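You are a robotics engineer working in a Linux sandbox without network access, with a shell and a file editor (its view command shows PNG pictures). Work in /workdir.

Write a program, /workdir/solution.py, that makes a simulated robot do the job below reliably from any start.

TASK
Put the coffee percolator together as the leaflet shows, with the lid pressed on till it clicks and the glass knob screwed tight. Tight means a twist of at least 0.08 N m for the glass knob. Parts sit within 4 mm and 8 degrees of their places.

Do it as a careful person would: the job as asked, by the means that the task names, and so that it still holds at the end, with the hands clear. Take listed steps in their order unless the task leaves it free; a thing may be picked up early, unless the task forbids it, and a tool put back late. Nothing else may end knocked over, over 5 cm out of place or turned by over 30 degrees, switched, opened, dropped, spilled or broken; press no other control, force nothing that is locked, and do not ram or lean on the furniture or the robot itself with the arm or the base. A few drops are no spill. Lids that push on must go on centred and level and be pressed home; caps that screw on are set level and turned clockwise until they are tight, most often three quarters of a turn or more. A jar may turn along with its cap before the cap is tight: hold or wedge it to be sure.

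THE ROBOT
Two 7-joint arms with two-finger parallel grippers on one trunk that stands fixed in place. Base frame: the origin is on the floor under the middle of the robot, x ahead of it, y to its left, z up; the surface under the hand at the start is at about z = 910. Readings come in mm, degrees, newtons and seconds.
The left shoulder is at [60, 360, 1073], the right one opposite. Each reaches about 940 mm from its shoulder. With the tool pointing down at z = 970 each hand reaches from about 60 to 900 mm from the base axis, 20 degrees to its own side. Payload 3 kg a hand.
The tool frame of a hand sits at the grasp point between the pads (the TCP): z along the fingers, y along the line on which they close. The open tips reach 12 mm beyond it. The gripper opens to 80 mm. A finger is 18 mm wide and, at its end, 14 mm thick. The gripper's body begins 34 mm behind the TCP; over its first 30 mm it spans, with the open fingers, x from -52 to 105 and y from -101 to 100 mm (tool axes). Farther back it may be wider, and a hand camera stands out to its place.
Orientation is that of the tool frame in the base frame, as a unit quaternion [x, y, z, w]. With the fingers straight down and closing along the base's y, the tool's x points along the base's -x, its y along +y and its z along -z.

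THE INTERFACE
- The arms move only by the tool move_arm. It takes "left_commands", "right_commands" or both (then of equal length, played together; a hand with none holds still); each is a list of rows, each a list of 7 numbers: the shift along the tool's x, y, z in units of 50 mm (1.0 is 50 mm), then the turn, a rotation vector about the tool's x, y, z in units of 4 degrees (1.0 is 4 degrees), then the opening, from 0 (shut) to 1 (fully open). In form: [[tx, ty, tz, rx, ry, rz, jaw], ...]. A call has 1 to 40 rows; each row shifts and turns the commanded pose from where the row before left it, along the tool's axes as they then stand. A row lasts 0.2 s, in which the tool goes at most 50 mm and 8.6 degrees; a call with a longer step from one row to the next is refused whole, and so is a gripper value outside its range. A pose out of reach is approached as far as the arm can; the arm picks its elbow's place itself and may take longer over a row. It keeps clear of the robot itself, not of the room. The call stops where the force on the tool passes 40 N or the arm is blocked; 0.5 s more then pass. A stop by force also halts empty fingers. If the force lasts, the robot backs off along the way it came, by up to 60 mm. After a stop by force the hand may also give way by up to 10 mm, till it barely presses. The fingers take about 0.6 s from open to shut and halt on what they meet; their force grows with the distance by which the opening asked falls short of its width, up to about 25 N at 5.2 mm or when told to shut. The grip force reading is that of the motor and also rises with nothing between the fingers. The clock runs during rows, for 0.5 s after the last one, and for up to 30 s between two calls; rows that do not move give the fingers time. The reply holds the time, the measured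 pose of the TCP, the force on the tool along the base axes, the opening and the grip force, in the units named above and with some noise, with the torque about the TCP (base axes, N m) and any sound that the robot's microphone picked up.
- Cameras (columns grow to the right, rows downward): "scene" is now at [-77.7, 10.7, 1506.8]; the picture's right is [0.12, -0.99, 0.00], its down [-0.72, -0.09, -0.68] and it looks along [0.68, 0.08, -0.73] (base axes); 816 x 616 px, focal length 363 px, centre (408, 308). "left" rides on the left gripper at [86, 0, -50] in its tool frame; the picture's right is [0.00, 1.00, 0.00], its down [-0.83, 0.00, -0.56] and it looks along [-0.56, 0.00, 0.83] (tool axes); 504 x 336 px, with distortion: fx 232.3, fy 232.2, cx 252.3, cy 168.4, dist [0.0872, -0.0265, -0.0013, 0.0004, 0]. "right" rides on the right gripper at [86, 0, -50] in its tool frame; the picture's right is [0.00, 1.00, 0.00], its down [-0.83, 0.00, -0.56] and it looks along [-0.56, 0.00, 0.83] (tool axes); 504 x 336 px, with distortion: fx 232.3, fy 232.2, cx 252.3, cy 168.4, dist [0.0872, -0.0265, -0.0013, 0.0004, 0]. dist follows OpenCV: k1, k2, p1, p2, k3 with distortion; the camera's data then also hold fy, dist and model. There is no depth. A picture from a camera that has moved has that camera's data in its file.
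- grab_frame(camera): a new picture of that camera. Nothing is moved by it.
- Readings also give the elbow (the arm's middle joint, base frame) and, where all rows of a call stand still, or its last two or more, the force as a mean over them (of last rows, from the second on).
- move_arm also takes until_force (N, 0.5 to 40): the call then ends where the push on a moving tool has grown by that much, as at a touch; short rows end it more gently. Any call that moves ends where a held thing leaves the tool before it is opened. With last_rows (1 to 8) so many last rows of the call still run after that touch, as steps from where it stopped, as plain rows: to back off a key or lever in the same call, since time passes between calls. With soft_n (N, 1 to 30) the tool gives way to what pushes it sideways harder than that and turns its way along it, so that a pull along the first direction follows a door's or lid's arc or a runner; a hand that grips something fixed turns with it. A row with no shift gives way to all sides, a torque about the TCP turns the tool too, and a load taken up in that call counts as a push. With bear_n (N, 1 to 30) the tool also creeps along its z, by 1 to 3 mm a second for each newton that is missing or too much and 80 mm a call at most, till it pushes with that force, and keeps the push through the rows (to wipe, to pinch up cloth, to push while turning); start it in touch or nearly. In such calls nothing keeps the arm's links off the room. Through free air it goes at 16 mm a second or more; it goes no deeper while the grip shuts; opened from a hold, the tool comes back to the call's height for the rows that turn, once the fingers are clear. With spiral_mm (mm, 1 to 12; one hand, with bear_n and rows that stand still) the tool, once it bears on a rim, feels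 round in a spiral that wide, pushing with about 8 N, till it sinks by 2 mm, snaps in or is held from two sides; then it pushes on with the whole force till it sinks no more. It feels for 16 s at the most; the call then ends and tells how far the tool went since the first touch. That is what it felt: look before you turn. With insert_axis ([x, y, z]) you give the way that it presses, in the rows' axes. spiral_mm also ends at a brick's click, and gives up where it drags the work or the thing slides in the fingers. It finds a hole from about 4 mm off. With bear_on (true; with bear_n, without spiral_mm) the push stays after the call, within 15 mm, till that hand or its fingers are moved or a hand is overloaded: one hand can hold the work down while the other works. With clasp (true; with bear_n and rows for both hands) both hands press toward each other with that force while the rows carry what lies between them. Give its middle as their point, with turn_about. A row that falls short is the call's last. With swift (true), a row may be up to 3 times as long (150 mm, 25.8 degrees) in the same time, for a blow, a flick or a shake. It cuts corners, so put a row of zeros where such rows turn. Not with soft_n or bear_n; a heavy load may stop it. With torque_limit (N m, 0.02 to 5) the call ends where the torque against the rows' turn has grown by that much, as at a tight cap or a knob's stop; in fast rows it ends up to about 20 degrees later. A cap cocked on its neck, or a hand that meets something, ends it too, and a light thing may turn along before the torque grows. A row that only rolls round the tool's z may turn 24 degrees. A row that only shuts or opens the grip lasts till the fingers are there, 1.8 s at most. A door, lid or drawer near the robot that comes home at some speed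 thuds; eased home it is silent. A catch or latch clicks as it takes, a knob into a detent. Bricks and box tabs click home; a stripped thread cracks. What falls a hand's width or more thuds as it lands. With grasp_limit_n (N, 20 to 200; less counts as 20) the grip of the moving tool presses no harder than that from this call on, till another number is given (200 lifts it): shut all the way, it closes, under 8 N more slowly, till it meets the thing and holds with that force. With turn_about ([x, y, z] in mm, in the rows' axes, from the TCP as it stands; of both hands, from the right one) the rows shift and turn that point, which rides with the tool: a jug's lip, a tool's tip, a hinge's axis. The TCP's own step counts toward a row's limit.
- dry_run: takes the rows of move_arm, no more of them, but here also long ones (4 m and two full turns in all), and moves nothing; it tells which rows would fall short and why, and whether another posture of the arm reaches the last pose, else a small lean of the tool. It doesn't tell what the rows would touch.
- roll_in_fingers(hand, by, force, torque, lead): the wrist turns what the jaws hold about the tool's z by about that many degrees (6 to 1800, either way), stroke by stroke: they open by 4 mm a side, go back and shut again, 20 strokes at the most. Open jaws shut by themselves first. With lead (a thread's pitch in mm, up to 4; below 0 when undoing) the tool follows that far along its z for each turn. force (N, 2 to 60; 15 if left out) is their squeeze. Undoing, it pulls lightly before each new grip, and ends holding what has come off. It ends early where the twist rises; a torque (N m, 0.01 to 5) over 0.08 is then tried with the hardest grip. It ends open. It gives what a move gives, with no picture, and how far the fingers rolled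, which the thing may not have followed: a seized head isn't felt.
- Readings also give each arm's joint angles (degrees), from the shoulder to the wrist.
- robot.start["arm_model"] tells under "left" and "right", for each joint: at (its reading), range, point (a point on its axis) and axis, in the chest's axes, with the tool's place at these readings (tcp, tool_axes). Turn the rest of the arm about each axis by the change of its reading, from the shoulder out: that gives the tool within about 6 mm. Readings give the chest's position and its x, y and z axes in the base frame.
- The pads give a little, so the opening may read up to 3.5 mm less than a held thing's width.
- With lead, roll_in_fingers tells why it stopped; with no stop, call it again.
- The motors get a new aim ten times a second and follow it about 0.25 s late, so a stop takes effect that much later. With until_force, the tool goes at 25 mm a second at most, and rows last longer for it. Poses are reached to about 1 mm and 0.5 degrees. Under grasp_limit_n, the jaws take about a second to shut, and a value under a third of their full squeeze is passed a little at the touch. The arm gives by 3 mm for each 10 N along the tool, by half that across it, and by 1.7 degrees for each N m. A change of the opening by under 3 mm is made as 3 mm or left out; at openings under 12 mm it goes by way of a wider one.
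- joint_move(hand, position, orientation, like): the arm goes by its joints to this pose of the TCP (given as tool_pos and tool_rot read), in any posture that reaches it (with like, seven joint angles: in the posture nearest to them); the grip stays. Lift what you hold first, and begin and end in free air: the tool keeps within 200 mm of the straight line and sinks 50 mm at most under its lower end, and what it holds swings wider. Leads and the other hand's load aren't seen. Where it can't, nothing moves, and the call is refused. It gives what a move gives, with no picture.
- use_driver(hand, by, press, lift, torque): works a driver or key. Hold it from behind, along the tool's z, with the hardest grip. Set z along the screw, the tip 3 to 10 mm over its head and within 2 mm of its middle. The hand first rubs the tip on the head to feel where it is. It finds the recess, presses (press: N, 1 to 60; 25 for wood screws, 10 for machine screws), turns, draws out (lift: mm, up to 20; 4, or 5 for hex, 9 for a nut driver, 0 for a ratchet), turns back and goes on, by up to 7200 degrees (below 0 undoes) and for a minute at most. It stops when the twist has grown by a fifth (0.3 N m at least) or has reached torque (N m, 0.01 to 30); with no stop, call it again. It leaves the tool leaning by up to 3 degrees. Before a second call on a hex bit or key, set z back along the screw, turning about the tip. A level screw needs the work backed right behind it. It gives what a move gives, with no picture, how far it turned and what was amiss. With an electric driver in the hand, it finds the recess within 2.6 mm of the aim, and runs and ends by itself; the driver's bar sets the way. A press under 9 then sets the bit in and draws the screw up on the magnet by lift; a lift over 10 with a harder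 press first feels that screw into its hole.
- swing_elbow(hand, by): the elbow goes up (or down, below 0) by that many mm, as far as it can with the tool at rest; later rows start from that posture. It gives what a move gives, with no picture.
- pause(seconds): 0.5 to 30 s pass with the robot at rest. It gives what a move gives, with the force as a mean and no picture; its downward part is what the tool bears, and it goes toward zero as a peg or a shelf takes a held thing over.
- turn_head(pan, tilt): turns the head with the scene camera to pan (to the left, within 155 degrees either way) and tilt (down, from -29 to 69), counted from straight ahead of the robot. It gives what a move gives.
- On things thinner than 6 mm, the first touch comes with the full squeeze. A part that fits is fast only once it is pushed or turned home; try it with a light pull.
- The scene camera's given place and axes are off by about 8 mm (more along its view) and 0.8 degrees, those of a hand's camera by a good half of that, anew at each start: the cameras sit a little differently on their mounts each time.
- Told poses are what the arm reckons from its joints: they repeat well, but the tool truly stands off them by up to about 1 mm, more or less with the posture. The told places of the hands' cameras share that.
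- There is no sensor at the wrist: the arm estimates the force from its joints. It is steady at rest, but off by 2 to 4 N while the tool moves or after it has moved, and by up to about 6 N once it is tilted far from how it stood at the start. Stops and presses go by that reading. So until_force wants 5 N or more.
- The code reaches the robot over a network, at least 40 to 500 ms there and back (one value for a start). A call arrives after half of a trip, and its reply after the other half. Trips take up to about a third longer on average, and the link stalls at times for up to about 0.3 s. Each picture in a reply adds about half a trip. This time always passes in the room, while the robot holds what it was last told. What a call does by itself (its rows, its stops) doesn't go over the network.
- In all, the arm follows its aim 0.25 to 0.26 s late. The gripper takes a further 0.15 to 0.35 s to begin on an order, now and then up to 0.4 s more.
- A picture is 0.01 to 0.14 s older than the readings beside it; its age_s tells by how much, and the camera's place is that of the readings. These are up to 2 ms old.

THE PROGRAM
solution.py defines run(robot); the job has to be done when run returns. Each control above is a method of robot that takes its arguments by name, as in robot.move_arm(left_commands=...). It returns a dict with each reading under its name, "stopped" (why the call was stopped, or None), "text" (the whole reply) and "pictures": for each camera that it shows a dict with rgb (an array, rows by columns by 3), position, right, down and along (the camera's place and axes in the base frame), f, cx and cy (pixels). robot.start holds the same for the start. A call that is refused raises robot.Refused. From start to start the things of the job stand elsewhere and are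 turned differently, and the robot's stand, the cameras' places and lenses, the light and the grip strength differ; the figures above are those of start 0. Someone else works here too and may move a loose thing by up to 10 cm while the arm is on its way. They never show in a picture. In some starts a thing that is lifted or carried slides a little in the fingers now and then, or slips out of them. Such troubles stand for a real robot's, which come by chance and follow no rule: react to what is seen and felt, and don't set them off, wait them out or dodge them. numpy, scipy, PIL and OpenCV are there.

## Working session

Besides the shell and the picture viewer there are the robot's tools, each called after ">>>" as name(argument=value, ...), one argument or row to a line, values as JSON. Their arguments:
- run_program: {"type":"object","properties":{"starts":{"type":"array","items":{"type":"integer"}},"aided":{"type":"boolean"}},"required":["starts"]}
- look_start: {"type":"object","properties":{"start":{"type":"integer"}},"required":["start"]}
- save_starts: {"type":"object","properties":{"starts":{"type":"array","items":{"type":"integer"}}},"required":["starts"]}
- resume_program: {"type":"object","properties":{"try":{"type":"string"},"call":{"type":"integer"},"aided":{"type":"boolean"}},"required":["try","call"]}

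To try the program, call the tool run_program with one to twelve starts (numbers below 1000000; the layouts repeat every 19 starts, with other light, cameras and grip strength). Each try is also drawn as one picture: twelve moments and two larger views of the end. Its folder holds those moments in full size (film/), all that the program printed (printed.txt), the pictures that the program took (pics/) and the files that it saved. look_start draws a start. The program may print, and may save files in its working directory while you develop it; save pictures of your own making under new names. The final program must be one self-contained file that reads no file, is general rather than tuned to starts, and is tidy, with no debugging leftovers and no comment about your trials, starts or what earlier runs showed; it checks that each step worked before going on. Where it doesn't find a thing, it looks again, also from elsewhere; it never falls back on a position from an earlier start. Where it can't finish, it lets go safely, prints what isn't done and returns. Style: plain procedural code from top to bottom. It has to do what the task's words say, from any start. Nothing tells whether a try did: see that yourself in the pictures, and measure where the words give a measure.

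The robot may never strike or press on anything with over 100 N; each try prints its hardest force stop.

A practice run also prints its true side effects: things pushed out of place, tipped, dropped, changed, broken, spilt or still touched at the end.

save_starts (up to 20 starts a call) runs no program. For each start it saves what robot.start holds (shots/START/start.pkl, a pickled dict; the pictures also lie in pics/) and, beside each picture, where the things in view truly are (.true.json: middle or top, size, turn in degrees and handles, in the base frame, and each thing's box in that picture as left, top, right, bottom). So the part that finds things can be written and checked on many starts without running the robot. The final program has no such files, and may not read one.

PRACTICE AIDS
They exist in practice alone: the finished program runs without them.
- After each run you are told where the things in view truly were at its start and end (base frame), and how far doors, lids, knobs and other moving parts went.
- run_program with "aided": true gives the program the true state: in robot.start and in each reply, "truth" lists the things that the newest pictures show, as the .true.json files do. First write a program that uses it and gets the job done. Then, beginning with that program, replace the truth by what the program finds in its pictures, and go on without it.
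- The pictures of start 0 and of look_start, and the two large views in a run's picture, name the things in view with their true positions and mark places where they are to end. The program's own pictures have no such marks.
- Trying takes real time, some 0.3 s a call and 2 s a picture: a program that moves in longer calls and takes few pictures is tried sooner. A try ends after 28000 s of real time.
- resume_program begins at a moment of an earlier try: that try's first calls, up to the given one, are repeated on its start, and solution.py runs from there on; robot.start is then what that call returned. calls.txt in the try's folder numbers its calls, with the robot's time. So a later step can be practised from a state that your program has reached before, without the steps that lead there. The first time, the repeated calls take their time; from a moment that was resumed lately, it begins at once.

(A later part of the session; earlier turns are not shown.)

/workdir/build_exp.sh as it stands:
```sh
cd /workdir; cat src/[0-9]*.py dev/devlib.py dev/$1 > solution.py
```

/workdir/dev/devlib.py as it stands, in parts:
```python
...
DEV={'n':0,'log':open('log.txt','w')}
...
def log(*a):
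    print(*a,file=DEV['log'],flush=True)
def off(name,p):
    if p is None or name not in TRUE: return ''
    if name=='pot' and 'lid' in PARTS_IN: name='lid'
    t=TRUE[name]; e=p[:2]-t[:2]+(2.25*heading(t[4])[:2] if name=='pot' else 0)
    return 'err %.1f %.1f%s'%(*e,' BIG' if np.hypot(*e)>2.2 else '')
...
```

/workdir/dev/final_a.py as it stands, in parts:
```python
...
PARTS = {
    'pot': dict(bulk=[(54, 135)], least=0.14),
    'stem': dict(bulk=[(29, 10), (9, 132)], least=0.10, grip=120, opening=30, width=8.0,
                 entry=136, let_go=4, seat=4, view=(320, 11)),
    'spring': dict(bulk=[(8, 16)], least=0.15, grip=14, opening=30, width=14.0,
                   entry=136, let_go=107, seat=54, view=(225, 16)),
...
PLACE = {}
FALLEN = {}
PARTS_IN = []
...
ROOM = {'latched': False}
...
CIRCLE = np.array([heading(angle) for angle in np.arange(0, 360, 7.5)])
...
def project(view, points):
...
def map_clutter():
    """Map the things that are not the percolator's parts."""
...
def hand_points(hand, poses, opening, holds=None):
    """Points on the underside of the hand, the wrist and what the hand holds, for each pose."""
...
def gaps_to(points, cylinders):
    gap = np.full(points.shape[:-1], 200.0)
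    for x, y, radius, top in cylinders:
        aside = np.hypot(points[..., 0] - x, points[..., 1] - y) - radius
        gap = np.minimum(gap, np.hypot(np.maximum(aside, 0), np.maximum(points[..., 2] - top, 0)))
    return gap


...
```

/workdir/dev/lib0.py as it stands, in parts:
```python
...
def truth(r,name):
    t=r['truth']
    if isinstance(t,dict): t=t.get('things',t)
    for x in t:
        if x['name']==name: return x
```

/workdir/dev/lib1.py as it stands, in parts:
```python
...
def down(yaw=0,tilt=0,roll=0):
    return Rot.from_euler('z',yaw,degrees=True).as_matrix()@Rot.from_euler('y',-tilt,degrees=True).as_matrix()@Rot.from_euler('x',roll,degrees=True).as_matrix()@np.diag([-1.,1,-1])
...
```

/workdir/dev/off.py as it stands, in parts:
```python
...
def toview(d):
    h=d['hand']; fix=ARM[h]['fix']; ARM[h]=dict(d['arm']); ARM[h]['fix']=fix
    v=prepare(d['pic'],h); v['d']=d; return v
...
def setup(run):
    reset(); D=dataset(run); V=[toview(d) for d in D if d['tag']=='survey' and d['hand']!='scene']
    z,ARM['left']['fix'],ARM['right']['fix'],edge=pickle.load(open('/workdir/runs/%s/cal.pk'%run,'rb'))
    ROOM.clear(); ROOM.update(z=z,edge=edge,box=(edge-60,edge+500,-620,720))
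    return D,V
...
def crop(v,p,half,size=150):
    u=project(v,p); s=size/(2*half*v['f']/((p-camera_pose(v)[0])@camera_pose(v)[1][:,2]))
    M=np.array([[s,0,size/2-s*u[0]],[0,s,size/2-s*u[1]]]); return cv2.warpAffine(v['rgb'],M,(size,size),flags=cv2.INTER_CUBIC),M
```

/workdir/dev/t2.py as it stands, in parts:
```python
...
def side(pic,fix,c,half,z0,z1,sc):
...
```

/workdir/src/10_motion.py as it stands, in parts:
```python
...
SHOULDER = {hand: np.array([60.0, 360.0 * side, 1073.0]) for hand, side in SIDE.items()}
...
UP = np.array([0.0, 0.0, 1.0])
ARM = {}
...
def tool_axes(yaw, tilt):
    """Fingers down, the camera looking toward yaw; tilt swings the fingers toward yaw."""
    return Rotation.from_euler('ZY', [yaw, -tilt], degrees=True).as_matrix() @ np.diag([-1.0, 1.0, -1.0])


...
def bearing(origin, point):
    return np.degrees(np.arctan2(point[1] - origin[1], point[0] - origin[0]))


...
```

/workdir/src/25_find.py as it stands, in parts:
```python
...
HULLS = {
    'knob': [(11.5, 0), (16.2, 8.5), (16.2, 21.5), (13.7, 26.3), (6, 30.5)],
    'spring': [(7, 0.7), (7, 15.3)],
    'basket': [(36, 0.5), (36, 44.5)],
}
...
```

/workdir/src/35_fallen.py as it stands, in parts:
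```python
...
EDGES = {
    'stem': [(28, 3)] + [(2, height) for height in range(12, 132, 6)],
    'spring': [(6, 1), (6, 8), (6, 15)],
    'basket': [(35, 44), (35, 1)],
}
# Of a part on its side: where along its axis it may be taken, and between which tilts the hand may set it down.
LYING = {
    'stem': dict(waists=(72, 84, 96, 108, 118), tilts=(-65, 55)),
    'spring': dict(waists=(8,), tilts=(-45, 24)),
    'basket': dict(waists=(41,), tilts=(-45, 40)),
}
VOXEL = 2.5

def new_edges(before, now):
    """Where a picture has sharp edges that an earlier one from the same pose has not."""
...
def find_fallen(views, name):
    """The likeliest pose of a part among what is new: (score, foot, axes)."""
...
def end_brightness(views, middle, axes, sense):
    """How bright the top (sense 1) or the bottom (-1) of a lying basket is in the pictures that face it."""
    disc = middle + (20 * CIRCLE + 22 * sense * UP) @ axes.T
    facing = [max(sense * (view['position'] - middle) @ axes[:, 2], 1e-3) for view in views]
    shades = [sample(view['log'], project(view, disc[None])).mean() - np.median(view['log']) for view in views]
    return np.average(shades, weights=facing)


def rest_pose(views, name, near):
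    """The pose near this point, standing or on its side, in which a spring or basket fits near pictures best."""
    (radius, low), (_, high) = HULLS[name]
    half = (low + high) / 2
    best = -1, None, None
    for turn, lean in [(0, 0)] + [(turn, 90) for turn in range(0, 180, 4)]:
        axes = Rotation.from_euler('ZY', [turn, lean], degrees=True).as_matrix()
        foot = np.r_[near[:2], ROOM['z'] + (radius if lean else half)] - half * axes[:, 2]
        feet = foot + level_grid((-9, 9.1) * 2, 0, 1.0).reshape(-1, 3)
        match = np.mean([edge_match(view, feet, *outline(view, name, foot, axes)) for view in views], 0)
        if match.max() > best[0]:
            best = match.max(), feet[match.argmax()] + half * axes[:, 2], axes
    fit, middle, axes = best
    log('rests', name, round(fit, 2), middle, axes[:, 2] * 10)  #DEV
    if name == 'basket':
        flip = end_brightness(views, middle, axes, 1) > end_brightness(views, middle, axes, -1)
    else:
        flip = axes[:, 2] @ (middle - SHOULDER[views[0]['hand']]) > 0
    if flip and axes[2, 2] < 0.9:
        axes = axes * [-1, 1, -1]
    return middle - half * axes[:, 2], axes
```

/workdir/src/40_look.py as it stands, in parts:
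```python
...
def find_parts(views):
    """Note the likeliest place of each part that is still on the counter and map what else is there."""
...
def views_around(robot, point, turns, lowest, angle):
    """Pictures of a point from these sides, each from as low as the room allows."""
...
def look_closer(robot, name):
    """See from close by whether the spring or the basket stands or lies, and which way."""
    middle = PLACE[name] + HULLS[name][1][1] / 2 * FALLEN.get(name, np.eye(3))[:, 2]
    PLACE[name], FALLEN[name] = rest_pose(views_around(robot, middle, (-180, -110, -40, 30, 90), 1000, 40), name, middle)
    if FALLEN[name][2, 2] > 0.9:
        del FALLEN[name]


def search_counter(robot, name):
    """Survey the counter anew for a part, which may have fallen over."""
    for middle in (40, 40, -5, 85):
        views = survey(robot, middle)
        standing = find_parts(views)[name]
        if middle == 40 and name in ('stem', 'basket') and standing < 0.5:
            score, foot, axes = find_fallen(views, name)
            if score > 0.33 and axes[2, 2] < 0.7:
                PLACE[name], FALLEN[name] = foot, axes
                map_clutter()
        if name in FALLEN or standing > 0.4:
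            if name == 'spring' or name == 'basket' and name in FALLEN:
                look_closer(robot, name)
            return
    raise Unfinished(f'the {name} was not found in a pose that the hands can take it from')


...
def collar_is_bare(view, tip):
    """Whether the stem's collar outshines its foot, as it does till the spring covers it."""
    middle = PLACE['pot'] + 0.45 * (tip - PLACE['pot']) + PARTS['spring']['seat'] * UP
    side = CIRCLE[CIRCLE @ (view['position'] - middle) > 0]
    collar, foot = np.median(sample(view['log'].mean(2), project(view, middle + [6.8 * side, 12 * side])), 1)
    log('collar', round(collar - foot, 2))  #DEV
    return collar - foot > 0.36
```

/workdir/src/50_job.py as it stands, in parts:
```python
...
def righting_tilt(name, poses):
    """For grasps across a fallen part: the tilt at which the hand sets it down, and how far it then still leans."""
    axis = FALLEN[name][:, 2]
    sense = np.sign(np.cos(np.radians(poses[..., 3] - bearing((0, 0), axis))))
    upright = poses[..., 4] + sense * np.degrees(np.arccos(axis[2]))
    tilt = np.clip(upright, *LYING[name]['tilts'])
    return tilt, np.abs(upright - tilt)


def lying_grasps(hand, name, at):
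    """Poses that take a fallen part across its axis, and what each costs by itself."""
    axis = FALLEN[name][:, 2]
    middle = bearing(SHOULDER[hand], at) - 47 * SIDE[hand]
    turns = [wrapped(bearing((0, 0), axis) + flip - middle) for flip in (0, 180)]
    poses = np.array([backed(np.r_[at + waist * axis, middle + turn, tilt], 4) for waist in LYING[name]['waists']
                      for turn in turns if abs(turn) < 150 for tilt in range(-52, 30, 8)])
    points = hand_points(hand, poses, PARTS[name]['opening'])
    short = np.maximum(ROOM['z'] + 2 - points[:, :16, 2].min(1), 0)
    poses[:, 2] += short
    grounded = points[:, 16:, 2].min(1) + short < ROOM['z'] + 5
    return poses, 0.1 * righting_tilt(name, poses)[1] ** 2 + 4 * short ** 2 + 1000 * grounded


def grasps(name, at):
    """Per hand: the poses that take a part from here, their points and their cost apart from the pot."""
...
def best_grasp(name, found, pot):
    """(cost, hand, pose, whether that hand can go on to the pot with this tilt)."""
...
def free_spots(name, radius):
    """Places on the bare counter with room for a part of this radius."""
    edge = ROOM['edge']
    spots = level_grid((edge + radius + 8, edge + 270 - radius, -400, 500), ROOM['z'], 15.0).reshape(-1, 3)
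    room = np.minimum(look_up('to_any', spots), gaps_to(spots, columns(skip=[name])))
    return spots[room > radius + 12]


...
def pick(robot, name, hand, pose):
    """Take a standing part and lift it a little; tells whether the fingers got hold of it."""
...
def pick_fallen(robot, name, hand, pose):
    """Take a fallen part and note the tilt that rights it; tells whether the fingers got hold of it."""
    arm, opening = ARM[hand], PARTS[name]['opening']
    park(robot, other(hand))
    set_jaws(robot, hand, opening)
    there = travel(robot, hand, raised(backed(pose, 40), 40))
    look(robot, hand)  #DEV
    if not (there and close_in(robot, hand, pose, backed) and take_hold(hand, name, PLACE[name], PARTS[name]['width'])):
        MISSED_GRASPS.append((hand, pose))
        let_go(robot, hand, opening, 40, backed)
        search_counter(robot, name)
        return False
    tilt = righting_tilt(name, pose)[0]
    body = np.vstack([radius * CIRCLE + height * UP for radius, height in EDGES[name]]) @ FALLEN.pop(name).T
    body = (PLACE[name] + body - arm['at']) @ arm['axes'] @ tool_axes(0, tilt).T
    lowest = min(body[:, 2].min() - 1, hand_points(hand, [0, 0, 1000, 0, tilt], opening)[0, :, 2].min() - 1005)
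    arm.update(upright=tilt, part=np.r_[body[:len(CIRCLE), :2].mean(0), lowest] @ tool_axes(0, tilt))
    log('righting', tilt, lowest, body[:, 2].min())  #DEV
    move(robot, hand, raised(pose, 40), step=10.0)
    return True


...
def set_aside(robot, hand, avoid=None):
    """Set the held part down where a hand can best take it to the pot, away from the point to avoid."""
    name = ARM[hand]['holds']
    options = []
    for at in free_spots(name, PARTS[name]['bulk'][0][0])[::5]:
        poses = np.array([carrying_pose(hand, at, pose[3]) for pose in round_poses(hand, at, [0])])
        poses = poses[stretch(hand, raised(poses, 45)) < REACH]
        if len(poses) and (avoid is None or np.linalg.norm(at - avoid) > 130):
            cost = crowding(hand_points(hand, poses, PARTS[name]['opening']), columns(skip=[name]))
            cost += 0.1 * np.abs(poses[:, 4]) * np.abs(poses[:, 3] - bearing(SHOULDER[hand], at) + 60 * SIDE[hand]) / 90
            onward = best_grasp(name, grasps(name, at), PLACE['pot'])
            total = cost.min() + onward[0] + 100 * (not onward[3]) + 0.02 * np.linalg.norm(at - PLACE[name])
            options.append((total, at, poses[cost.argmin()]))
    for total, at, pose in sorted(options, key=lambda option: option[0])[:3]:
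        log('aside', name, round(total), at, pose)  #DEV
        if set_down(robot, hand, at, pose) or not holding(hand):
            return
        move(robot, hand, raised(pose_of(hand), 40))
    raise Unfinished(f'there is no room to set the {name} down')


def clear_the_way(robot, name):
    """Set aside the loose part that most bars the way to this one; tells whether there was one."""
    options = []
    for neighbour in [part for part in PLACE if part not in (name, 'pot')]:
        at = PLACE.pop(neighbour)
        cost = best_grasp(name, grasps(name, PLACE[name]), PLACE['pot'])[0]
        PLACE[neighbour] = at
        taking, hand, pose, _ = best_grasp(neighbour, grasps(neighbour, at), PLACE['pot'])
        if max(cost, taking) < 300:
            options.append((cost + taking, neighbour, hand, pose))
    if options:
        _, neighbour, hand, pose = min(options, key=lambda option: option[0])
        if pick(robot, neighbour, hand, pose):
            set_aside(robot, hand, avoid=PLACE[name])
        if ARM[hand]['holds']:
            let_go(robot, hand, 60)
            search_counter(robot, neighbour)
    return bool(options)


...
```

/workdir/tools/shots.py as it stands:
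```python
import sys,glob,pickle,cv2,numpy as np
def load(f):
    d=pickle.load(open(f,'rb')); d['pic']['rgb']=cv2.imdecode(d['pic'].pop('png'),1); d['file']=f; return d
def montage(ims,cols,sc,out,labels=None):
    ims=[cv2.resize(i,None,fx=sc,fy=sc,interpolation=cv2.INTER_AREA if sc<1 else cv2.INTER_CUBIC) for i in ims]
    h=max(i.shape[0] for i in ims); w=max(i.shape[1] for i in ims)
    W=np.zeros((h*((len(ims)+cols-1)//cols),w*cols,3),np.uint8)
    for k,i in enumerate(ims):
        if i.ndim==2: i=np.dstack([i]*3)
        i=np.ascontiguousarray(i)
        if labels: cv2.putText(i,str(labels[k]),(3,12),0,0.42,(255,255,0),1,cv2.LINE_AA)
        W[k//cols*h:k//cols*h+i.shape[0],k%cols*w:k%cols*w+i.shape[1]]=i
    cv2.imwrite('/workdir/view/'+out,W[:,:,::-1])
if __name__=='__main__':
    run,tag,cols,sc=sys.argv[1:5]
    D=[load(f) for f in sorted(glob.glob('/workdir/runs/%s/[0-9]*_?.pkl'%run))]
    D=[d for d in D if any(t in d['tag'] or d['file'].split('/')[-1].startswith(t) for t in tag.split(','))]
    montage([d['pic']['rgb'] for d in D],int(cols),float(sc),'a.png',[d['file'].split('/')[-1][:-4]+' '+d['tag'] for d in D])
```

```bash
cd /workdir && cat > dev/ed.py <<'E'
def sub(f,a,b,n=1):
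    f='/workdir/src/'+[x for x in __import__('os').listdir('/workdir/src') if x.startswith(f)][0]
    s=open(f).read(); assert s.count(a)==n,(f,a,s.count(a)); open(f,'w').write(s.replace(a,b))
E
python - <<'E'
exec(open('dev/ed.py').read())
sub('35','''# Of a part on its side: where along its axis it may be taken, and between which tilts the hand may set it down.
LYING = {
    'stem': dict(waists=(72, 84, 96, 108, 118), tilts=(-65, 55)),
    'spring': dict(waists=(8,), tilts=(-45, 24)),
    'basket': dict(waists=(41,), tilts=(-45, 40)),
}
''','''# Of a part on its side. least: the lowest match at which a survey shows it;
# waists: where along its axis it may be taken; tilts: between which the hand may set it down.
LYING = {
    'stem': dict(least=0.33, waists=(72, 84, 96, 108, 118), tilts=(-65, 55)),
    'spring': dict(least=0.55, waists=(8,), tilts=(-45, 24)),
    'basket': dict(least=0.33, waists=(41,), tilts=(-45, 40)),
}
''')
sub('35','''    if name == 'basket':
        flip = end_brightness(views, middle, axes, 1) > end_brightness(views, middle, axes, -1)
    else:
        flip = axes[:, 2] @ (middle - SHOULDER[views[0]['hand']]) > 0
    if flip and axes[2, 2] < 0.9:
        axes = axes * [-1, 1, -1]
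    return middle - half * axes[:, 2], axes
''','''    if axes[2, 2] < 0.9 and end_brightness(views, middle, axes, 1) > end_brightness(views, middle, axes, -1):
        axes = axes * [-1, 1, -1]
    return fit, middle - half * axes[:, 2], axes
''')
sub('35','''"""The pose near this point, standing or on its side, in which a spring or basket fits near pictures best."""''',
'''"""How the spring or the basket rests near this point, its darker end taken as the top: (score, foot, axes)."""''')
sub('35','''"""How bright the top (sense 1) or the bottom (-1) of a lying basket is in the pictures that face it."""''',
'''"""How bright the top (sense 1) or the bottom (-1) of a lying part is in the pictures that face it."""''')
sub('40','''    """See from close by whether the spring or the basket stands or lies, and which way."""
    middle = PLACE[name] + HULLS[name][1][1] / 2 * FALLEN.get(name, np.eye(3))[:, 2]
    PLACE[name], FALLEN[name] = rest_pose(views_around(robot, middle, (-180, -110, -40, 30, 90), 1000, 40), name, middle)
    if FALLEN[name][2, 2] > 0.9:
        del FALLEN[name]
''','''    """See from close by how the spring or the basket stands or lies; tells whether it is there."""
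    middle = PLACE[name] + HULLS[name][1][1] / 2 * FALLEN.get(name, np.eye(3))[:, 2]
    views = views_around(robot, middle, (-180, -110, -40, 30, 90), 1000, 40)
    score, PLACE[name], FALLEN[name] = rest_pose(views, name, middle)
    if FALLEN[name][2, 2] > 0.9:
        del FALLEN[name]
    return score > 0.1
''')
sub('40','''        if middle == 40 and name in ('stem', 'basket') and standing < 0.5:
            score, foot, axes = find_fallen(views, name)
            if score > 0.33 and axes[2, 2] < 0.7:
                PLACE[name], FALLEN[name] = foot, axes
                map_clutter()
        if name in FALLEN or standing > 0.4:
            if name == 'spring' or name == 'basket' and name in FALLEN:
                look_closer(robot, name)
            return
''','''        if middle == 40 and name in LYING and standing < 0.5:
            score, foot, axes = find_fallen(views, name)
            if score > LYING[name]['least'] and (name == 'spring' or axes[2, 2] < 0.7):
                PLACE[name], FALLEN[name] = foot, axes
                map_clutter()
        if (name in FALLEN or standing > 0.4) and (name not in ('spring', 'basket') or look_closer(robot, name)):
            return
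''')
sub('40','collar - foot > 0.36','collar - foot > 0.41')
sub('50','''    sense = np.sign(np.cos(np.radians(poses[..., 3] - bearing((0, 0), axis))))
''','''    sense = np.sign(np.cos(np.radians(poses[..., 3] - bearing((0, 0), axis))))
    if name == 'spring':
        sense = -np.sign(poses[..., 4])
''')
sub('50','''"""For grasps across a fallen part: the tilt at which the hand sets it down, and how far it then still leans."""''',
'''"""For grasps across a fallen part: the tilt at which the hand sets it down, and how far it then still leans.

    The spring may stand on either end."""''')
sub('50','+ 4 * short ** 2 +','+ short ** 2 +')
sub('50','''    body = np.vstack([radius * CIRCLE + height * UP for radius, height in EDGES[name]]) @ FALLEN.pop(name).T
    body = (PLACE[name] + body - arm['at']) @ arm['axes'] @ tool_axes(0, tilt).T
    lowest = min(body[:, 2].min() - 1, hand_points(hand, [0, 0, 1000, 0, tilt], opening)[0, :, 2].min() - 1005)
    arm.update(upright=tilt, part=np.r_[body[:len(CIRCLE), :2].mean(0), lowest] @ tool_axes(0, tilt))
    log('righting', tilt, lowest, body[:, 2].min())  #DEV
''','''    rings = np.array([radius * CIRCLE + height * UP for radius, height in EDGES[name]]) @ FALLEN.pop(name).T
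    rings = (PLACE[name] + rings - arm['at']) @ arm['axes'] @ tool_axes(0, tilt).T
    foot = min(rings.mean(1), key=lambda middle: middle[2])
    foot[2] = min(rings[..., 2].min() - 1, hand_points(hand, [0, 0, 1000, 0, tilt], opening)[0, :, 2].min() - 1005)
    arm.update(upright=tilt, part=foot @ tool_axes(0, tilt))
    log('righting', tilt, foot, rings[..., 2].min())  #DEV
''')
sub('50','''    """Set the held part down where a hand can best take it to the pot, away from the point to avoid."""
    name = ARM[hand]['holds']
    options = []
    for at in free_spots(name, PARTS[name]['bulk'][0][0])[::5]:
''','''    """Set the held part down where a hand can best take it to the pot, clear of the points to avoid."""
    name = ARM[hand]['holds']
    radius, top = np.max(PARTS[name]['bulk'], 0)
    options = []
    for at in free_spots(name, radius)[::5]:
''')
sub('50',"(avoid is None or np.linalg.norm(at - avoid) > 130):","(avoid is None or gaps_to(avoid, [(*at[:2], radius, at[2] + top)]).min() > 30):")
sub('50','''        cost = best_grasp(name, grasps(name, PLACE[name]), PLACE['pot'])[0]
        PLACE[neighbour] = at
        taking, hand, pose, _ = best_grasp(neighbour, grasps(neighbour, at), PLACE['pot'])
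        if max(cost, taking) < 300:
            options.append((cost + taking, neighbour, hand, pose))
    if options:
        _, neighbour, hand, pose = min(options, key=lambda option: option[0])
        if pick(robot, neighbour, hand, pose):
            set_aside(robot, hand, avoid=PLACE[name])
''','''        cost, *wanted, _ = best_grasp(name, grasps(name, PLACE[name]), PLACE['pot'])
        PLACE[neighbour] = at
        taking, hand, pose, _ = best_grasp(neighbour, grasps(neighbour, at), PLACE['pot'])
        if max(cost, taking) < 300:
            options.append((cost + taking, neighbour, hand, pose, wanted))
    if options:
        _, neighbour, hand, pose, wanted = min(options, key=lambda option: option[0])
        if pick(robot, neighbour, hand, pose):
            set_aside(robot, hand, avoid=hand_points(*wanted, PARTS[name]['opening']))
''')
E
sh build_exp.sh x11.py
```

```text
(no output)
```

>>> run_program(
  starts=[114,117,115,116],
  aided=true,
)

```text
start 114: the program ran to its end; ended at 1391 s after 541 calls; force stops 0; side effects: none; picture: runs/044_start114/film.png
truly, at the start (base frame, mm): percolator pot middle [608.0, 112.0, 977.0], turned -87.0 degrees; pump stem middle [489.0, 153.0, 976.0], turned -97.0 degrees; basket spring middle [600.0, 417.0, 918.0], turned 87.0 degrees; coffee basket middle [558.0, 308.0, 933.0], turned 37.0 degrees; spreader plate middle [465.0, 24.0, 918.0], turned 37.0 degrees; percolator lid middle [631.0, -68.0, 925.0], turned -105.0 degrees; glass knob middle [526.0, -175.0, 925.0], turned -79.0 degrees; probe thermometer middle [740.0, -75.0, 920.0], turned -90.0 degrees; thermometer button middle [740.0, 14.0, 933.0], slid to -0.0 (shut 0.0, open 4.0); orange half middle [765.0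, -250.0, 928.0], turned -90.0 degrees; saturday lid of the morning pill organizer middle [745.0, 162.0, 936.0], turned to -0.0 degrees (shut 0.0, open 110.0); orange half middle [780.0, -350.0, 928.0], turned -90.0 degrees; cream pitcher middle [906.0, -72.0, 960.0], turned -140.0 degrees
truly, at the end (base frame, mm): percolator pot middle [608.0, 112.0, 977.0], turned -87.0 degrees; pump stem middle [608.0, 114.0, 980.0], turned 130.0 degrees; basket spring middle [715.0, 377.0, 917.0], turned -101.0 degrees; coffee basket middle [558.0, 308.0, 933.0], turned 37.0 degrees; spreader plate middle [465.0, 24.0, 918.0], turned 37.0 degrees; percolator lid middle [631.0, -68.0, 925.0], turned -105.0 degrees; glass knob middle [526.0, -175.0, 925.0], turned -79.0 degrees; percolator leaflet middle [580.0, 684.0, 1043.0], turned -87.0 degrees; salad plate middle [545.0, -610.0, 921.0], turned -90.0 degrees
truly, parts that move: thermometer button slides from 0 (shut) to 4 (open) mm: -0 at the start, -0 to -0 on the way, -0 at the end; saturday lid of the morning pill organizer turns from 0 (shut) to 110 (open) degrees: -0 at the start, -0 to -0 on the way, -0 at the end; friday lid of the morning pill organizer turns from 0 (shut) to 110 (open) degrees: -0 at the start, -0 to -0 on the way, -0 at the end; thursday lid of the morning pill organizer turns from 0 (shut) to 110 (open) degrees: -0 at the start, -0 to -0 on the way, -0 at the end; wednesday lid of the morning pill organizer turns from 0 (shut) to 110 (open) degrees: -0 at the start, -0 to -0 on the way, -0 at the end; tuesday lid of the morning pill organizer turns from 0 (shut) to 110 (open) degrees: -0 at the start, -0 to -0 on the way, -0 at the end; monday lid of the morning pill organizer turns from 0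 (shut) to 110 (open) degrees: -0 at the start, -0 to -0 on the way, -0 at the end; sunday lid of the morning pill organizer turns from 0 (shut) to 110 (open) degrees: -0 at the start, -0 to -0 on the way, -0 at the end
spring rest [672.0, 379.0, 917.0, 90, -77.0] True
Not done the spring was not found in a pose that the hands can take it from

start 117: the program ran to its end; ended at 826 s after 329 calls; force stops 0; side effects: none; picture: runs/044_start117/film.png
truly, at the start (base frame, mm): percolator pot middle [634.0, -3.0, 977.0], turned -102.0 degrees; pump stem middle [544.0, 162.0, 976.0], turned -34.0 degrees; basket spring middle [498.0, 75.0, 918.0], turned 40.0 degrees; coffee basket middle [566.0, 296.0, 933.0], turned 14.0 degrees; spreader plate middle [489.0, -53.0, 918.0], turned -11.0 degrees; percolator lid middle [615.0, -227.0, 925.0], turned 91.0 degrees; glass knob middle [486.0, -338.0, 925.0], turned -23.0 degrees; orange half middle [765.0, -350.0, 928.0], turned -90.0 degrees; probe thermometer middle [740.0, -175.0, 920.0], turned -90.0 degrees; orange half middle [780.0, -450.0, 928.0], turned -90.0 degrees; friday lid of the morning pill organizer middle [745.0, 98.0, 936.0], turned to -0.0 degrees (shut 0.0, open 110.0); thursday lid of the morning pill organizer middle [745.0, 134.0, 936.0], turned to -0.0 degrees (shut 0.0, open 110.0)
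truly, at the end (base frame, mm): percolator pot middle [634.0, -3.0, 977.0], turned -102.0 degrees; pump stem middle [635.0, 0.0, 980.0], turned -134.0 degrees; coffee basket middle [635.0, 0.0, 1002.0], turned -34.0 degrees; spreader plate middle [489.0, -53.0, 918.0], turned -11.0 degrees; percolator lid middle [615.0, -227.0, 925.0], turned 91.0 degrees; glass knob middle [486.0, -338.0, 925.0], turned -23.0 degrees; saturday lid of the morning pill organizer middle [745.0, 62.0, 936.0], turned to -0.0 degrees (shut 0.0, open 110.0); thermometer button middle [740.0, -86.0, 933.0], slid to -0.0 (shut 0.0, open 4.0); friday lid of the morning pill organizer middle [745.0, 98.0, 936.0], turned to -0.0 degrees (shut 0.0, open 110.0); thursday lid of the morning pill organizer middle [745.0, 134.0, 936.0], turned to -0.0 degrees (shut 0.0, open 110.0); probe thermometer middle [740.0, -175.0, 920.0], turned -90.0 degrees; wednesday lid of the morning pill organizer middle [745.0, 170.0, 936.0], turned to -0.0 degrees (shut 0.0, open 110.0); morning pill organizer middle [750.0, 170.0, 922.0], turned -90.0 degrees; tuesday lid of the morning pill organizer middle [745.0, 206.0, 936.0], turned to -0.0 degrees (shut 0.0, open 110.0); pink tablet middle [820.0, 100.0, 913.0], turned -50.0 degrees; monday lid of the morning pill organizer middle [745.0, 242.0, 936.0], turned to -0.0 degrees (shut 0.0, open 110.0)
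truly, parts that move: friday lid of the morning pill organizer turns from 0 (shut) to 110 (open) degrees: -0 at the start, -0 to -0 on the way, -0 at the end; thursday lid of the morning pill organizer turns from 0 (shut) to 110 (open) degrees: -0 at the start, -0 to -0 on the way, -0 at the end; wednesday lid of the morning pill organizer turns from 0 (shut) to 110 (open) degrees: -0 at the start, -0 to -0 on the way, -0 at the end; tuesday lid of the morning pill organizer turns from 0 (shut) to 110 (open) degrees: -0 at the start, -0 to -0 on the way, -0 at the end; monday lid of the morning pill organizer turns from 0 (shut) to 110 (open) degrees: -0 at the start, -0 to -0 on the way, -0 at the end; saturday lid of the morning pill organizer turns from 0 (shut) to 110 (open) degrees: -0 at the start, -0 to -0 on the way, -0 at the end; sunday lid of the morning pill organizer turns from 0 (shut) to 110 (open) degrees: -0 at the start, -0 to -0 on the way, -0 at the end; mixer head turns from 0 (shut) to 50 (open) degrees: -0 at the start, -0 to -0 on the way, -0 at the end
spring rest [485.0, -144.0, 918.0, 180, -74.0] False
basket rest [540.0, 185.0, 946.0, 90, 32.0] True

start 115: the program ran to its end; ended at 1016 s after 430 calls; force stops 0; side effects: none; picture: runs/044_start115/film.png
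truly, at the start (base frame, mm): percolator pot middle [650.0, 43.0, 977.0], turned -17.0 degrees; pump stem middle [721.0, 225.0, 976.0], turned -26.0 degrees; basket spring middle [612.0, 194.0, 918.0], turned 174.0 degrees; coffee basket middle [589.0, 293.0, 933.0], turned 40.0 degrees; spreader plate middle [693.0, -185.0, 918.0], turned -123.0 degrees; percolator lid middle [620.0, -354.0, 925.0], turned -175.0 degrees; glass knob middle [573.0, -150.0, 925.0], turned 159.0 degrees; tuesday lid of the morning pill organizer middle [795.0, 206.0, 936.0], turned to -0.0 degrees (shut 0.0, open 110.0); wednesday lid of the morning pill organizer middle [795.0, 170.0, 936.0], turned to -0.0 degrees (shut 0.0, open 110.0); monday lid of the morning pill organizer middle [795.0, 242.0, 936.0], turned to -0.0 degrees (shut 0.0, open 110.0); thursday lid of the morning pill organizer middle [795.0, 134.0, 936.0], turned to -0.0 degrees (shut 0.0, open 110.0); sunday lid of the morning pill organizer middle [795.0, 278.0, 936.0], turned to -0.0 degrees (shut 0.0, open 110.0); orange half middle [815.0, -350.0, 928.0], turned -90.0 degrees; friday lid of the morning pill organizer middle [795.0, 98.0, 936.0], turned to -0.0 degrees (shut 0.0, open 110.0); morning pill organizer middle [800.0, 170.0, 922.0], turned -90.0 degrees; saturday lid of the morning pill organizer middle [795.0, 62.0, 936.0], turned to -0.0 degrees (shut 0.0, open 110.0)
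truly, at the end (base frame, mm): percolator pot middle [557.0, -10.0, 977.0], turned -17.0 degrees; pump stem middle [555.0, -9.0, 980.0], turned -123.0 degrees; coffee basket middle [555.0, -9.0, 1002.0], turned 108.0 degrees; spreader plate middle [693.0, -185.0, 918.0], turned -123.0 degrees; percolator lid middle [620.0, -354.0, 925.0], turned -175.0 degrees; glass knob middle [573.0, -150.0, 925.0], turned 159.0 degrees; percolator leaflet middle [635.0, 616.0, 1043.0], turned -92.0 degrees
truly, parts that move: tuesday lid of the morning pill organizer turns from 0 (shut) to 110 (open) degrees: -0 at the start, -0 to -0 on the way, -0 at the end; wednesday lid of the morning pill organizer turns from 0 (shut) to 110 (open) degrees: -0 at the start, -0 to -0 on the way, -0 at the end; monday lid of the morning pill organizer turns from 0 (shut) to 110 (open) degrees: -0 at the start, -0 to -0 on the way, -0 at the end; thursday lid of the morning pill organizer turns from 0 (shut) to 110 (open) degrees: -0 at the start, -0 to -0 on the way, -0 at the end; sunday lid of the morning pill organizer turns from 0 (shut) to 110 (open) degrees: -0 at the start, -0 to -0 on the way, -0 at the end; friday lid of the morning pill organizer turns from 0 (shut) to 110 (open) degrees: -0 at the start, -0 to -0 on the way, -0 at the end; saturday lid of the morning pill organizer turns from 0 (shut) to 110 (open) degrees: -0 at the start, -0 to -0 on the way, -0 at the end; mixer head turns from 0 (shut) to 50 (open) degrees: -0 at the start, -0 to -0 on the way, -0 at the end
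spring rest [628.0, 140.0, 917.0, 90, -75.0] True
basket rest [620.0, 335.0, 946.0, 90, 168.0] True

start 116: the program ran to its end; ended at 666 s after 287 calls; force stops 0; side effects: none; picture: runs/044_start116/film.png
truly, at the start (base frame, mm): percolator pot middle [765.0, 178.0, 977.0], turned -90.0 degrees; pump stem middle [800.0, 463.0, 976.0], turned 83.0 degrees; basket spring middle [687.0, 301.0, 918.0], turned 98.0 degrees; coffee basket middle [685.0, 408.0, 933.0], turned 9.0 degrees; spreader plate middle [709.0, -4.0, 918.0], turned 23.0 degrees; percolator lid middle [744.0, -164.0, 925.0], turned -130.0 degrees; glass knob middle [812.0, 7.0, 925.0], turned -42.0 degrees
truly, at the end (base frame, mm): percolator pot middle [652.0, 121.0, 977.0], turned -90.0 degrees; pump stem middle [654.0, 124.0, 980.0], turned 49.0 degrees; coffee basket middle [653.0, 124.0, 1002.0], turned 48.0 degrees; spreader plate middle [709.0, -4.0, 918.0], turned 23.0 degrees; percolator lid middle [744.0, -164.0, 925.0], turned -130.0 degrees; glass knob middle [812.0, 7.0, 925.0], turned -42.0 degrees
truly, parts that move: saturday lid of the morning pill organizer turns from 0 (shut) to 110 (open) degrees: -0 at the start, -0 to -0 on the way, -0 at the end; friday lid of the morning pill organizer turns from 0 (shut) to 110 (open) degrees: -0 at the start, -0 to -0 on the way, -0 at the end; thermometer button slides from 0 (shut) to 4 (open) mm: -0 at the start, -0 to -0 on the way, -0 at the end; thursday lid of the morning pill organizer turns from 0 (shut) to 110 (open) degrees: -0 at the start, -0 to -0 on the way, -0 at the end; sunday lid of the morning pill organizer turns from 0 (shut) to 110 (open) degrees: -0 at the start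, -0 to -0 on the way, -0 at the end; monday lid of the morning pill organizer turns from 0 (shut) to 110 (open) degrees: -0 at the start, -0 to -0 on the way, -0 at the end; tuesday lid of the morning pill organizer turns from 0 (shut) to 110 (open) degrees: -0 at the start, -0 to -0 on the way, -0 at the end; wednesday lid of the morning pill organizer turns from 0 (shut) to 110 (open) degrees: -0 at the start, -0 to -0 on the way, -0 at the end
spring rest [693.0, 102.0, 918.0, 0, -152.0] False
basket rest [731.0, 299.0, 933.0, 0, 129.0] False
```

```bash
cd /workdir && cat > tools/rec.sh <<'E'
grep "^LAID\|^grasp\|^rests\|^fallen\|^righting\|^aside\|LOST\|thud\|^collar\|^room.*\[\|truth.* \($2\) \|stopped in" runs/$1/log.txt | sed 's/ r-\?[0-9.]* F \[[^]]*\] Tz [-0-9.]*//; s/(the readings.*//; s/; the commanded.*//; s/stopped in row/STOP/;s/(.* hand): the force on the tool changed.*//; s/\.0\b//g' | cut -c1-130 | awk '/LAID/{p=1} p' | head -${3:-50}
E
sh tools/rec.sh 044_start114 spring 60; echo; sh tools/rec.sh 044_start115 none;  echo; sh tools/rec.sh 044_start117 none
```

```text
LAID spring
   truth 073_l spring [672, 379, 917, 90, -77] [907, 926]
rests spring 0.17 [672.  379.  916.3] [9.4 3.4 0. ]
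grasp spring 140 left [ 673.8  379.6  926.2 -160.    28. ] False
righting -45 [ -6.7  -0.9 -19.8] -13.615670253250594
121 move l [674.7, 379.3, 966.2] y-160 t27.8 w 0 t 305.1  ['STOP 5 (left hand): the held thing left the tool
aside spring 13 [452.  230.  909.3] [ 449.1  224.   929.2 -123.3  -45. ]
LOST spring
   truth 127_l spring [715, 377, 917, 90, -101] [907, 926]
fallen spring [44.2 44.2 44.2 44.2 44.2 44.2 25.9 22.6] [ 709.5  376.   909.3 -170.6    0.2]
rests spring 0.05 [ 595.5 -533.   916.3] [-8.1  5.9  0. ]
fallen spring [63.9 46.5 63.9 63.9 63.9 63.9 29.8 63.9] [ 763.5 -349.2  911.2  -24.5  154.4]
rests spring 0.3 [ 763.3 -349.1  917.3] [ 0.  0. 10.]
grasp spring 12 right [ 763.3 -349.1  923.3  -59.1    0. ] True
fallen spring [63.1 44.9 63.1 63.1 63.1 63.1 31.6 31.6] [ 763.5 -349.4  911.8  -22.9  155.6]
rests spring 0.33 [ 762.4 -349.4  917.3] [ 0.  0. 10.]
grasp spring 15 right [ 762.4 -349.4  923.3  -14.1    0. ] True
fallen spring [61.9 43.8 61.9 61.9 61.9 28.3 61.9 61.9] [ 763.6 -349.1  911.7  -23.8  155.4]
rests spring 0.3 [ 763.4 -349.   917.3] [ 0.  0. 10.]
grasp spring 15 right [ 763.4 -349.   923.3  165.9    0. ] True
fallen spring [65.7 44.3 65.7 65.8 65.8 32.3 65.8 32.3] [ 763.7 -349.2  911.6  155.4   25. ]
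rests spring 0.32 [ 762.8 -349.3  917.3] [ 0.  0. 10.]
grasp spring 15 right [ 762.8 -349.3  923.3   30.9    0. ] True
rests spring 0.05 [ 600.  -530.   916.3] [-8.5  5.3  0. ]
rests spring 0.06 [ 596.  -534.   916.3] [-8.1  5.9  0. ]
rests spring 0.05 [ 600.  -530.   916.3] [-8.1  5.9  0. ]
rests spring 0.07 [ 688.  -482.   916.3] [10.  0.  0.]

LAID spring
rests spring 0.22 [628.  140.  916.8] [9.8 2.1 0. ]
grasp spring 124 left [ 629.8  140.4  926.6 -168.    28. ] False
righting -45 [ -6.8  -0.6 -19.8] -14.186604125054291
aside spring 11 [628.  125.  909.8] [634.7 126.5 929.7   7.5 -45. ]
grasp spring 6 left [ 628.   125.   923.8 -112.5    0. ] True
collar -0.11
282 move l [589.7, 293.8, 955.1] y-127 t-45.9 w 25 t 674.3 {'until_force': 8} ["STOP 7 
LAID basket
fallen basket [41.5 41.5 41.5 21.2 41.5 41.5 41.5 27. ] [618.8 335.7 909.8  78.2  88.4]
rests basket 0.24 [620.7 334.5 945.8] [1.7 9.8 0. ]
grasp basket 50 left [ 617.   313.2  948.3 -100.   -52. ] False
righting 38.000000000000014 [  2.2  -0.5 -43.9] -42.8702587581514
aside basket 8 [536.  215.  909.8] [536.  217.3 953.7 -76.9  38. ]
351 move l [536.8, 217.4, 959.6] y-77 t38 w 13.7 t 847 {'until_force': 6} ["STOP 10 
grasp basket 4 left [536.  215.  950.8 -76.9   0. ] True
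363 move l [537.5, 213.8, 1113.5] y-77 t0.2 w 0 t 865.5  ['heard: thud', 'STOP 5 (left hand): the held thing left the tool
LOST basket
rests basket 0.5 [505.  214.  932.3] [ 0.  0. 10.]
grasp basket 4 left [505.  214.  950.8 -78.2   0. ] True

LAID spring
rests spring 0.26 [ 486.  -144.5  917.4] [ 0.  0. 10.]
grasp spring 5 right [ 486.  -144.5  923.4   71.8    0. ] True
collar -0.37
LAID basket
fallen basket [43. 43. 43. 43. 43. 43. 35. 43.] [539.4 185.6 909.6 122.1  91.4]
rests basket 0.29 [539.5 185.4 945.4] [-5.   8.7  0. ]
grasp basket 78 left [529.3 203.  949.  -60.   28. ] False
fallen basket [40.2 40.2 40.2 20.7 40.2 40.2 40.2 36.4] [540.  161.  909.4 -48.6  89.7]
rests basket 0.25 [539.8 160.2 945.4] [-6.7  7.4  0. ]
grasp basket 52 right [525.3 176.2 947.9 132.  -52. ] False
fallen basket [39.6 21.9 39.6 39.6 39.6 39.6 35.8 39.6] [540.1 161.  909.4 -47.1  89.5]
rests basket 0.26 [540.  160.2 945.4] [-6.7  7.4  0. ]
grasp basket 71 right [526.  175.7 948.7 132.  -36. ] False
righting 40 [ -6.9   0.2 -51.4] -50.389954460032925
aside basket 6 [484.  200.  909.4] [481.6 206.4 960.8 112.9  40. ]
303 move r [481.2, 206.4, 965.9] y-247 t40 w 13.9 t 773.5 {'until_force': 6} ["STOP 9 
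grasp basket 4 left [484.  200.  950.4 -80.7   0. ] True
grasp basket 4 left [478.6 210.2 950.4 -79.7   0. ] True
```

```bash
cd /workdir && cat > dev/t48.py <<'E'
exec(open('/workdir/dev/off.py').read())
D,V=setup('044_start114'); print(len(V))
f=np.array([763,-349,917.]); t=np.array([715,377,917.])
rows=[np.hstack([crop(v,f,45,130)[0] for v in V[k+7:k+14]]+[crop(v,f,45,130)[0] for v in [toview(d) for d in D if d['tag']=='views_around'][10+k//14:13+k//14]]) for k in (0,42)]
rows+=[np.hstack([crop(v,t,45,130)[0] for v in V[k:k+10]]) for k in (0,28)]
cv2.imwrite('/workdir/dev/out.png',np.vstack(rows)[...,::-1])
E
python dev/t48.py; grep "^found" runs/044_start114/log.txt | sed "s/.*'spring'/spring/"
```

```text
154
spring: ([601.0, 418.0], 0.96)}
spring: ([673.0, 379.0], 0.7)}
spring: ([590.0, -527.0], 0.47)}
spring: ([595.0, -528.0], 0.46)}
spring: ([594.0, -528.0], 0.49)}
spring: ([592.0, -527.0], 0.49)}
spring: ([592.0, -527.0], 0.48)}
spring: ([592.0, -527.0], 0.51)}
spring: ([592.0, -527.0], 0.53)}
spring: ([592.0, -527.0], 0.61)}
spring: ([697.0, -479.0], 0.42)}
```

View /workdir/dev/out.png

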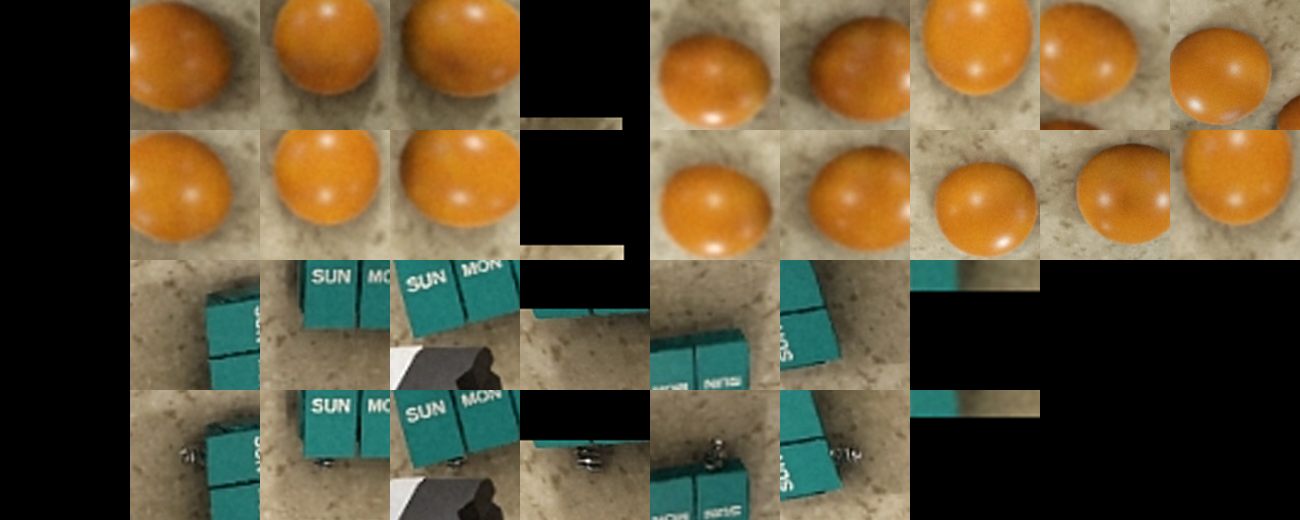

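```bash
cd /workdir && cat > dev/t48.py <<'E'
exec(open('/workdir/dev/off.py').read())
def log(*a): print('   ',*a)
D,V=setup('044_start114'); ROOM['first']=V[:14]; W=V[42:56]; PARTS_IN[:]=['stem']; find_parts(W)
s,foot,axes=find_fallen(W,'spring'); print(s,foot)
f=np.array([763,-349,917.])
ims=[]
for a,b in zip(V[7:14],W[7:14]):
    e=new_edges(a,b); u=project(b,f); im=b['rgb'].copy(); im[...,2]=np.maximum(im[...,2],e*255); cv2.circle(im,tuple(int(x) for x in u),12,(255,0,0),1); ims.append(im)
N=[toview(d) for d in D if d['tag']=='views_around']; print(len(N),[d['file'][-9:] for d in D if d['tag']=='views_around'])
for b in N[10:15]:
    im=b['rgb'].copy(); u=project(b,f); cv2.circle(im,tuple(int(x) for x in u),12,(255,0,0),1); ims.append(im)
print(rest_pose(N[10:15],'spring',f))
montage(ims,4,0.7,'a.png')
E
python dev/t48.py
```

```text
    found 272 {'pot': ([608.0, 114.0], 0.88), 'lid': ([631.0, -70.0], 0.76), 'basket': ([558.0, 307.0], 0.83), 'plate': ([464.0, 24.0], 0.83), 'knob': ([526.0, -176.0], 0.73), 'spring': ([595.0, -528.0], 0.46)}
    fallen spring [63.9  45.32 63.91 63.91 63.91 63.91 63.9  28.88] [ 763.48 -349.19  911.18  -24.48  154.42]
0.6391455763500314 [ 760.34 -347.76  927.3 ]
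50 ['105_l.pkl', '107_l.pkl', '109_l.pkl', '111_l.pkl', '113_l.pkl', '159_r.pkl', '161_r.pkl', '163_r.pkl', '165_r.pkl', '167_r.pkl', '203_r.pkl', '205_r.pkl', '207_r.pkl', '209_r.pkl', '211_r.pkl', '252_r.pkl', '254_r.pkl', '256_r.pkl', '258_r.pkl', '260_r.pkl', '301_r.pkl', '303_r.pkl', '305_r.pkl', '307_r.pkl', '309_r.pkl', '351_r.pkl', '353_r.pkl', '355_r.pkl', '357_r.pkl', '359_r.pkl', '400_r.pkl', '402_r.pkl', '404_r.pkl', '406_r.pkl', '408_r.pkl', '444_r.pkl', '446_r.pkl', '448_r.pkl', '450_r.pkl', '452_r.pkl', '488_r.pkl', '490_r.pkl', '492_r.pkl', '494_r.pkl', '496_r.pkl', '532_r.pkl', '534_r.pkl', '536_r.pkl', '538_r.pkl', '540_r.pkl']
    rests spring 0.31 [ 763.   -349.    917.33] [ 0.  0. 10.]
(np.float64(0.3072164757109573), array([ 763.  , -349.  ,  909.33]), array([[1., 0., 0.],
       [0., 1., 0.],
       [0., 0., 1.]]))
```

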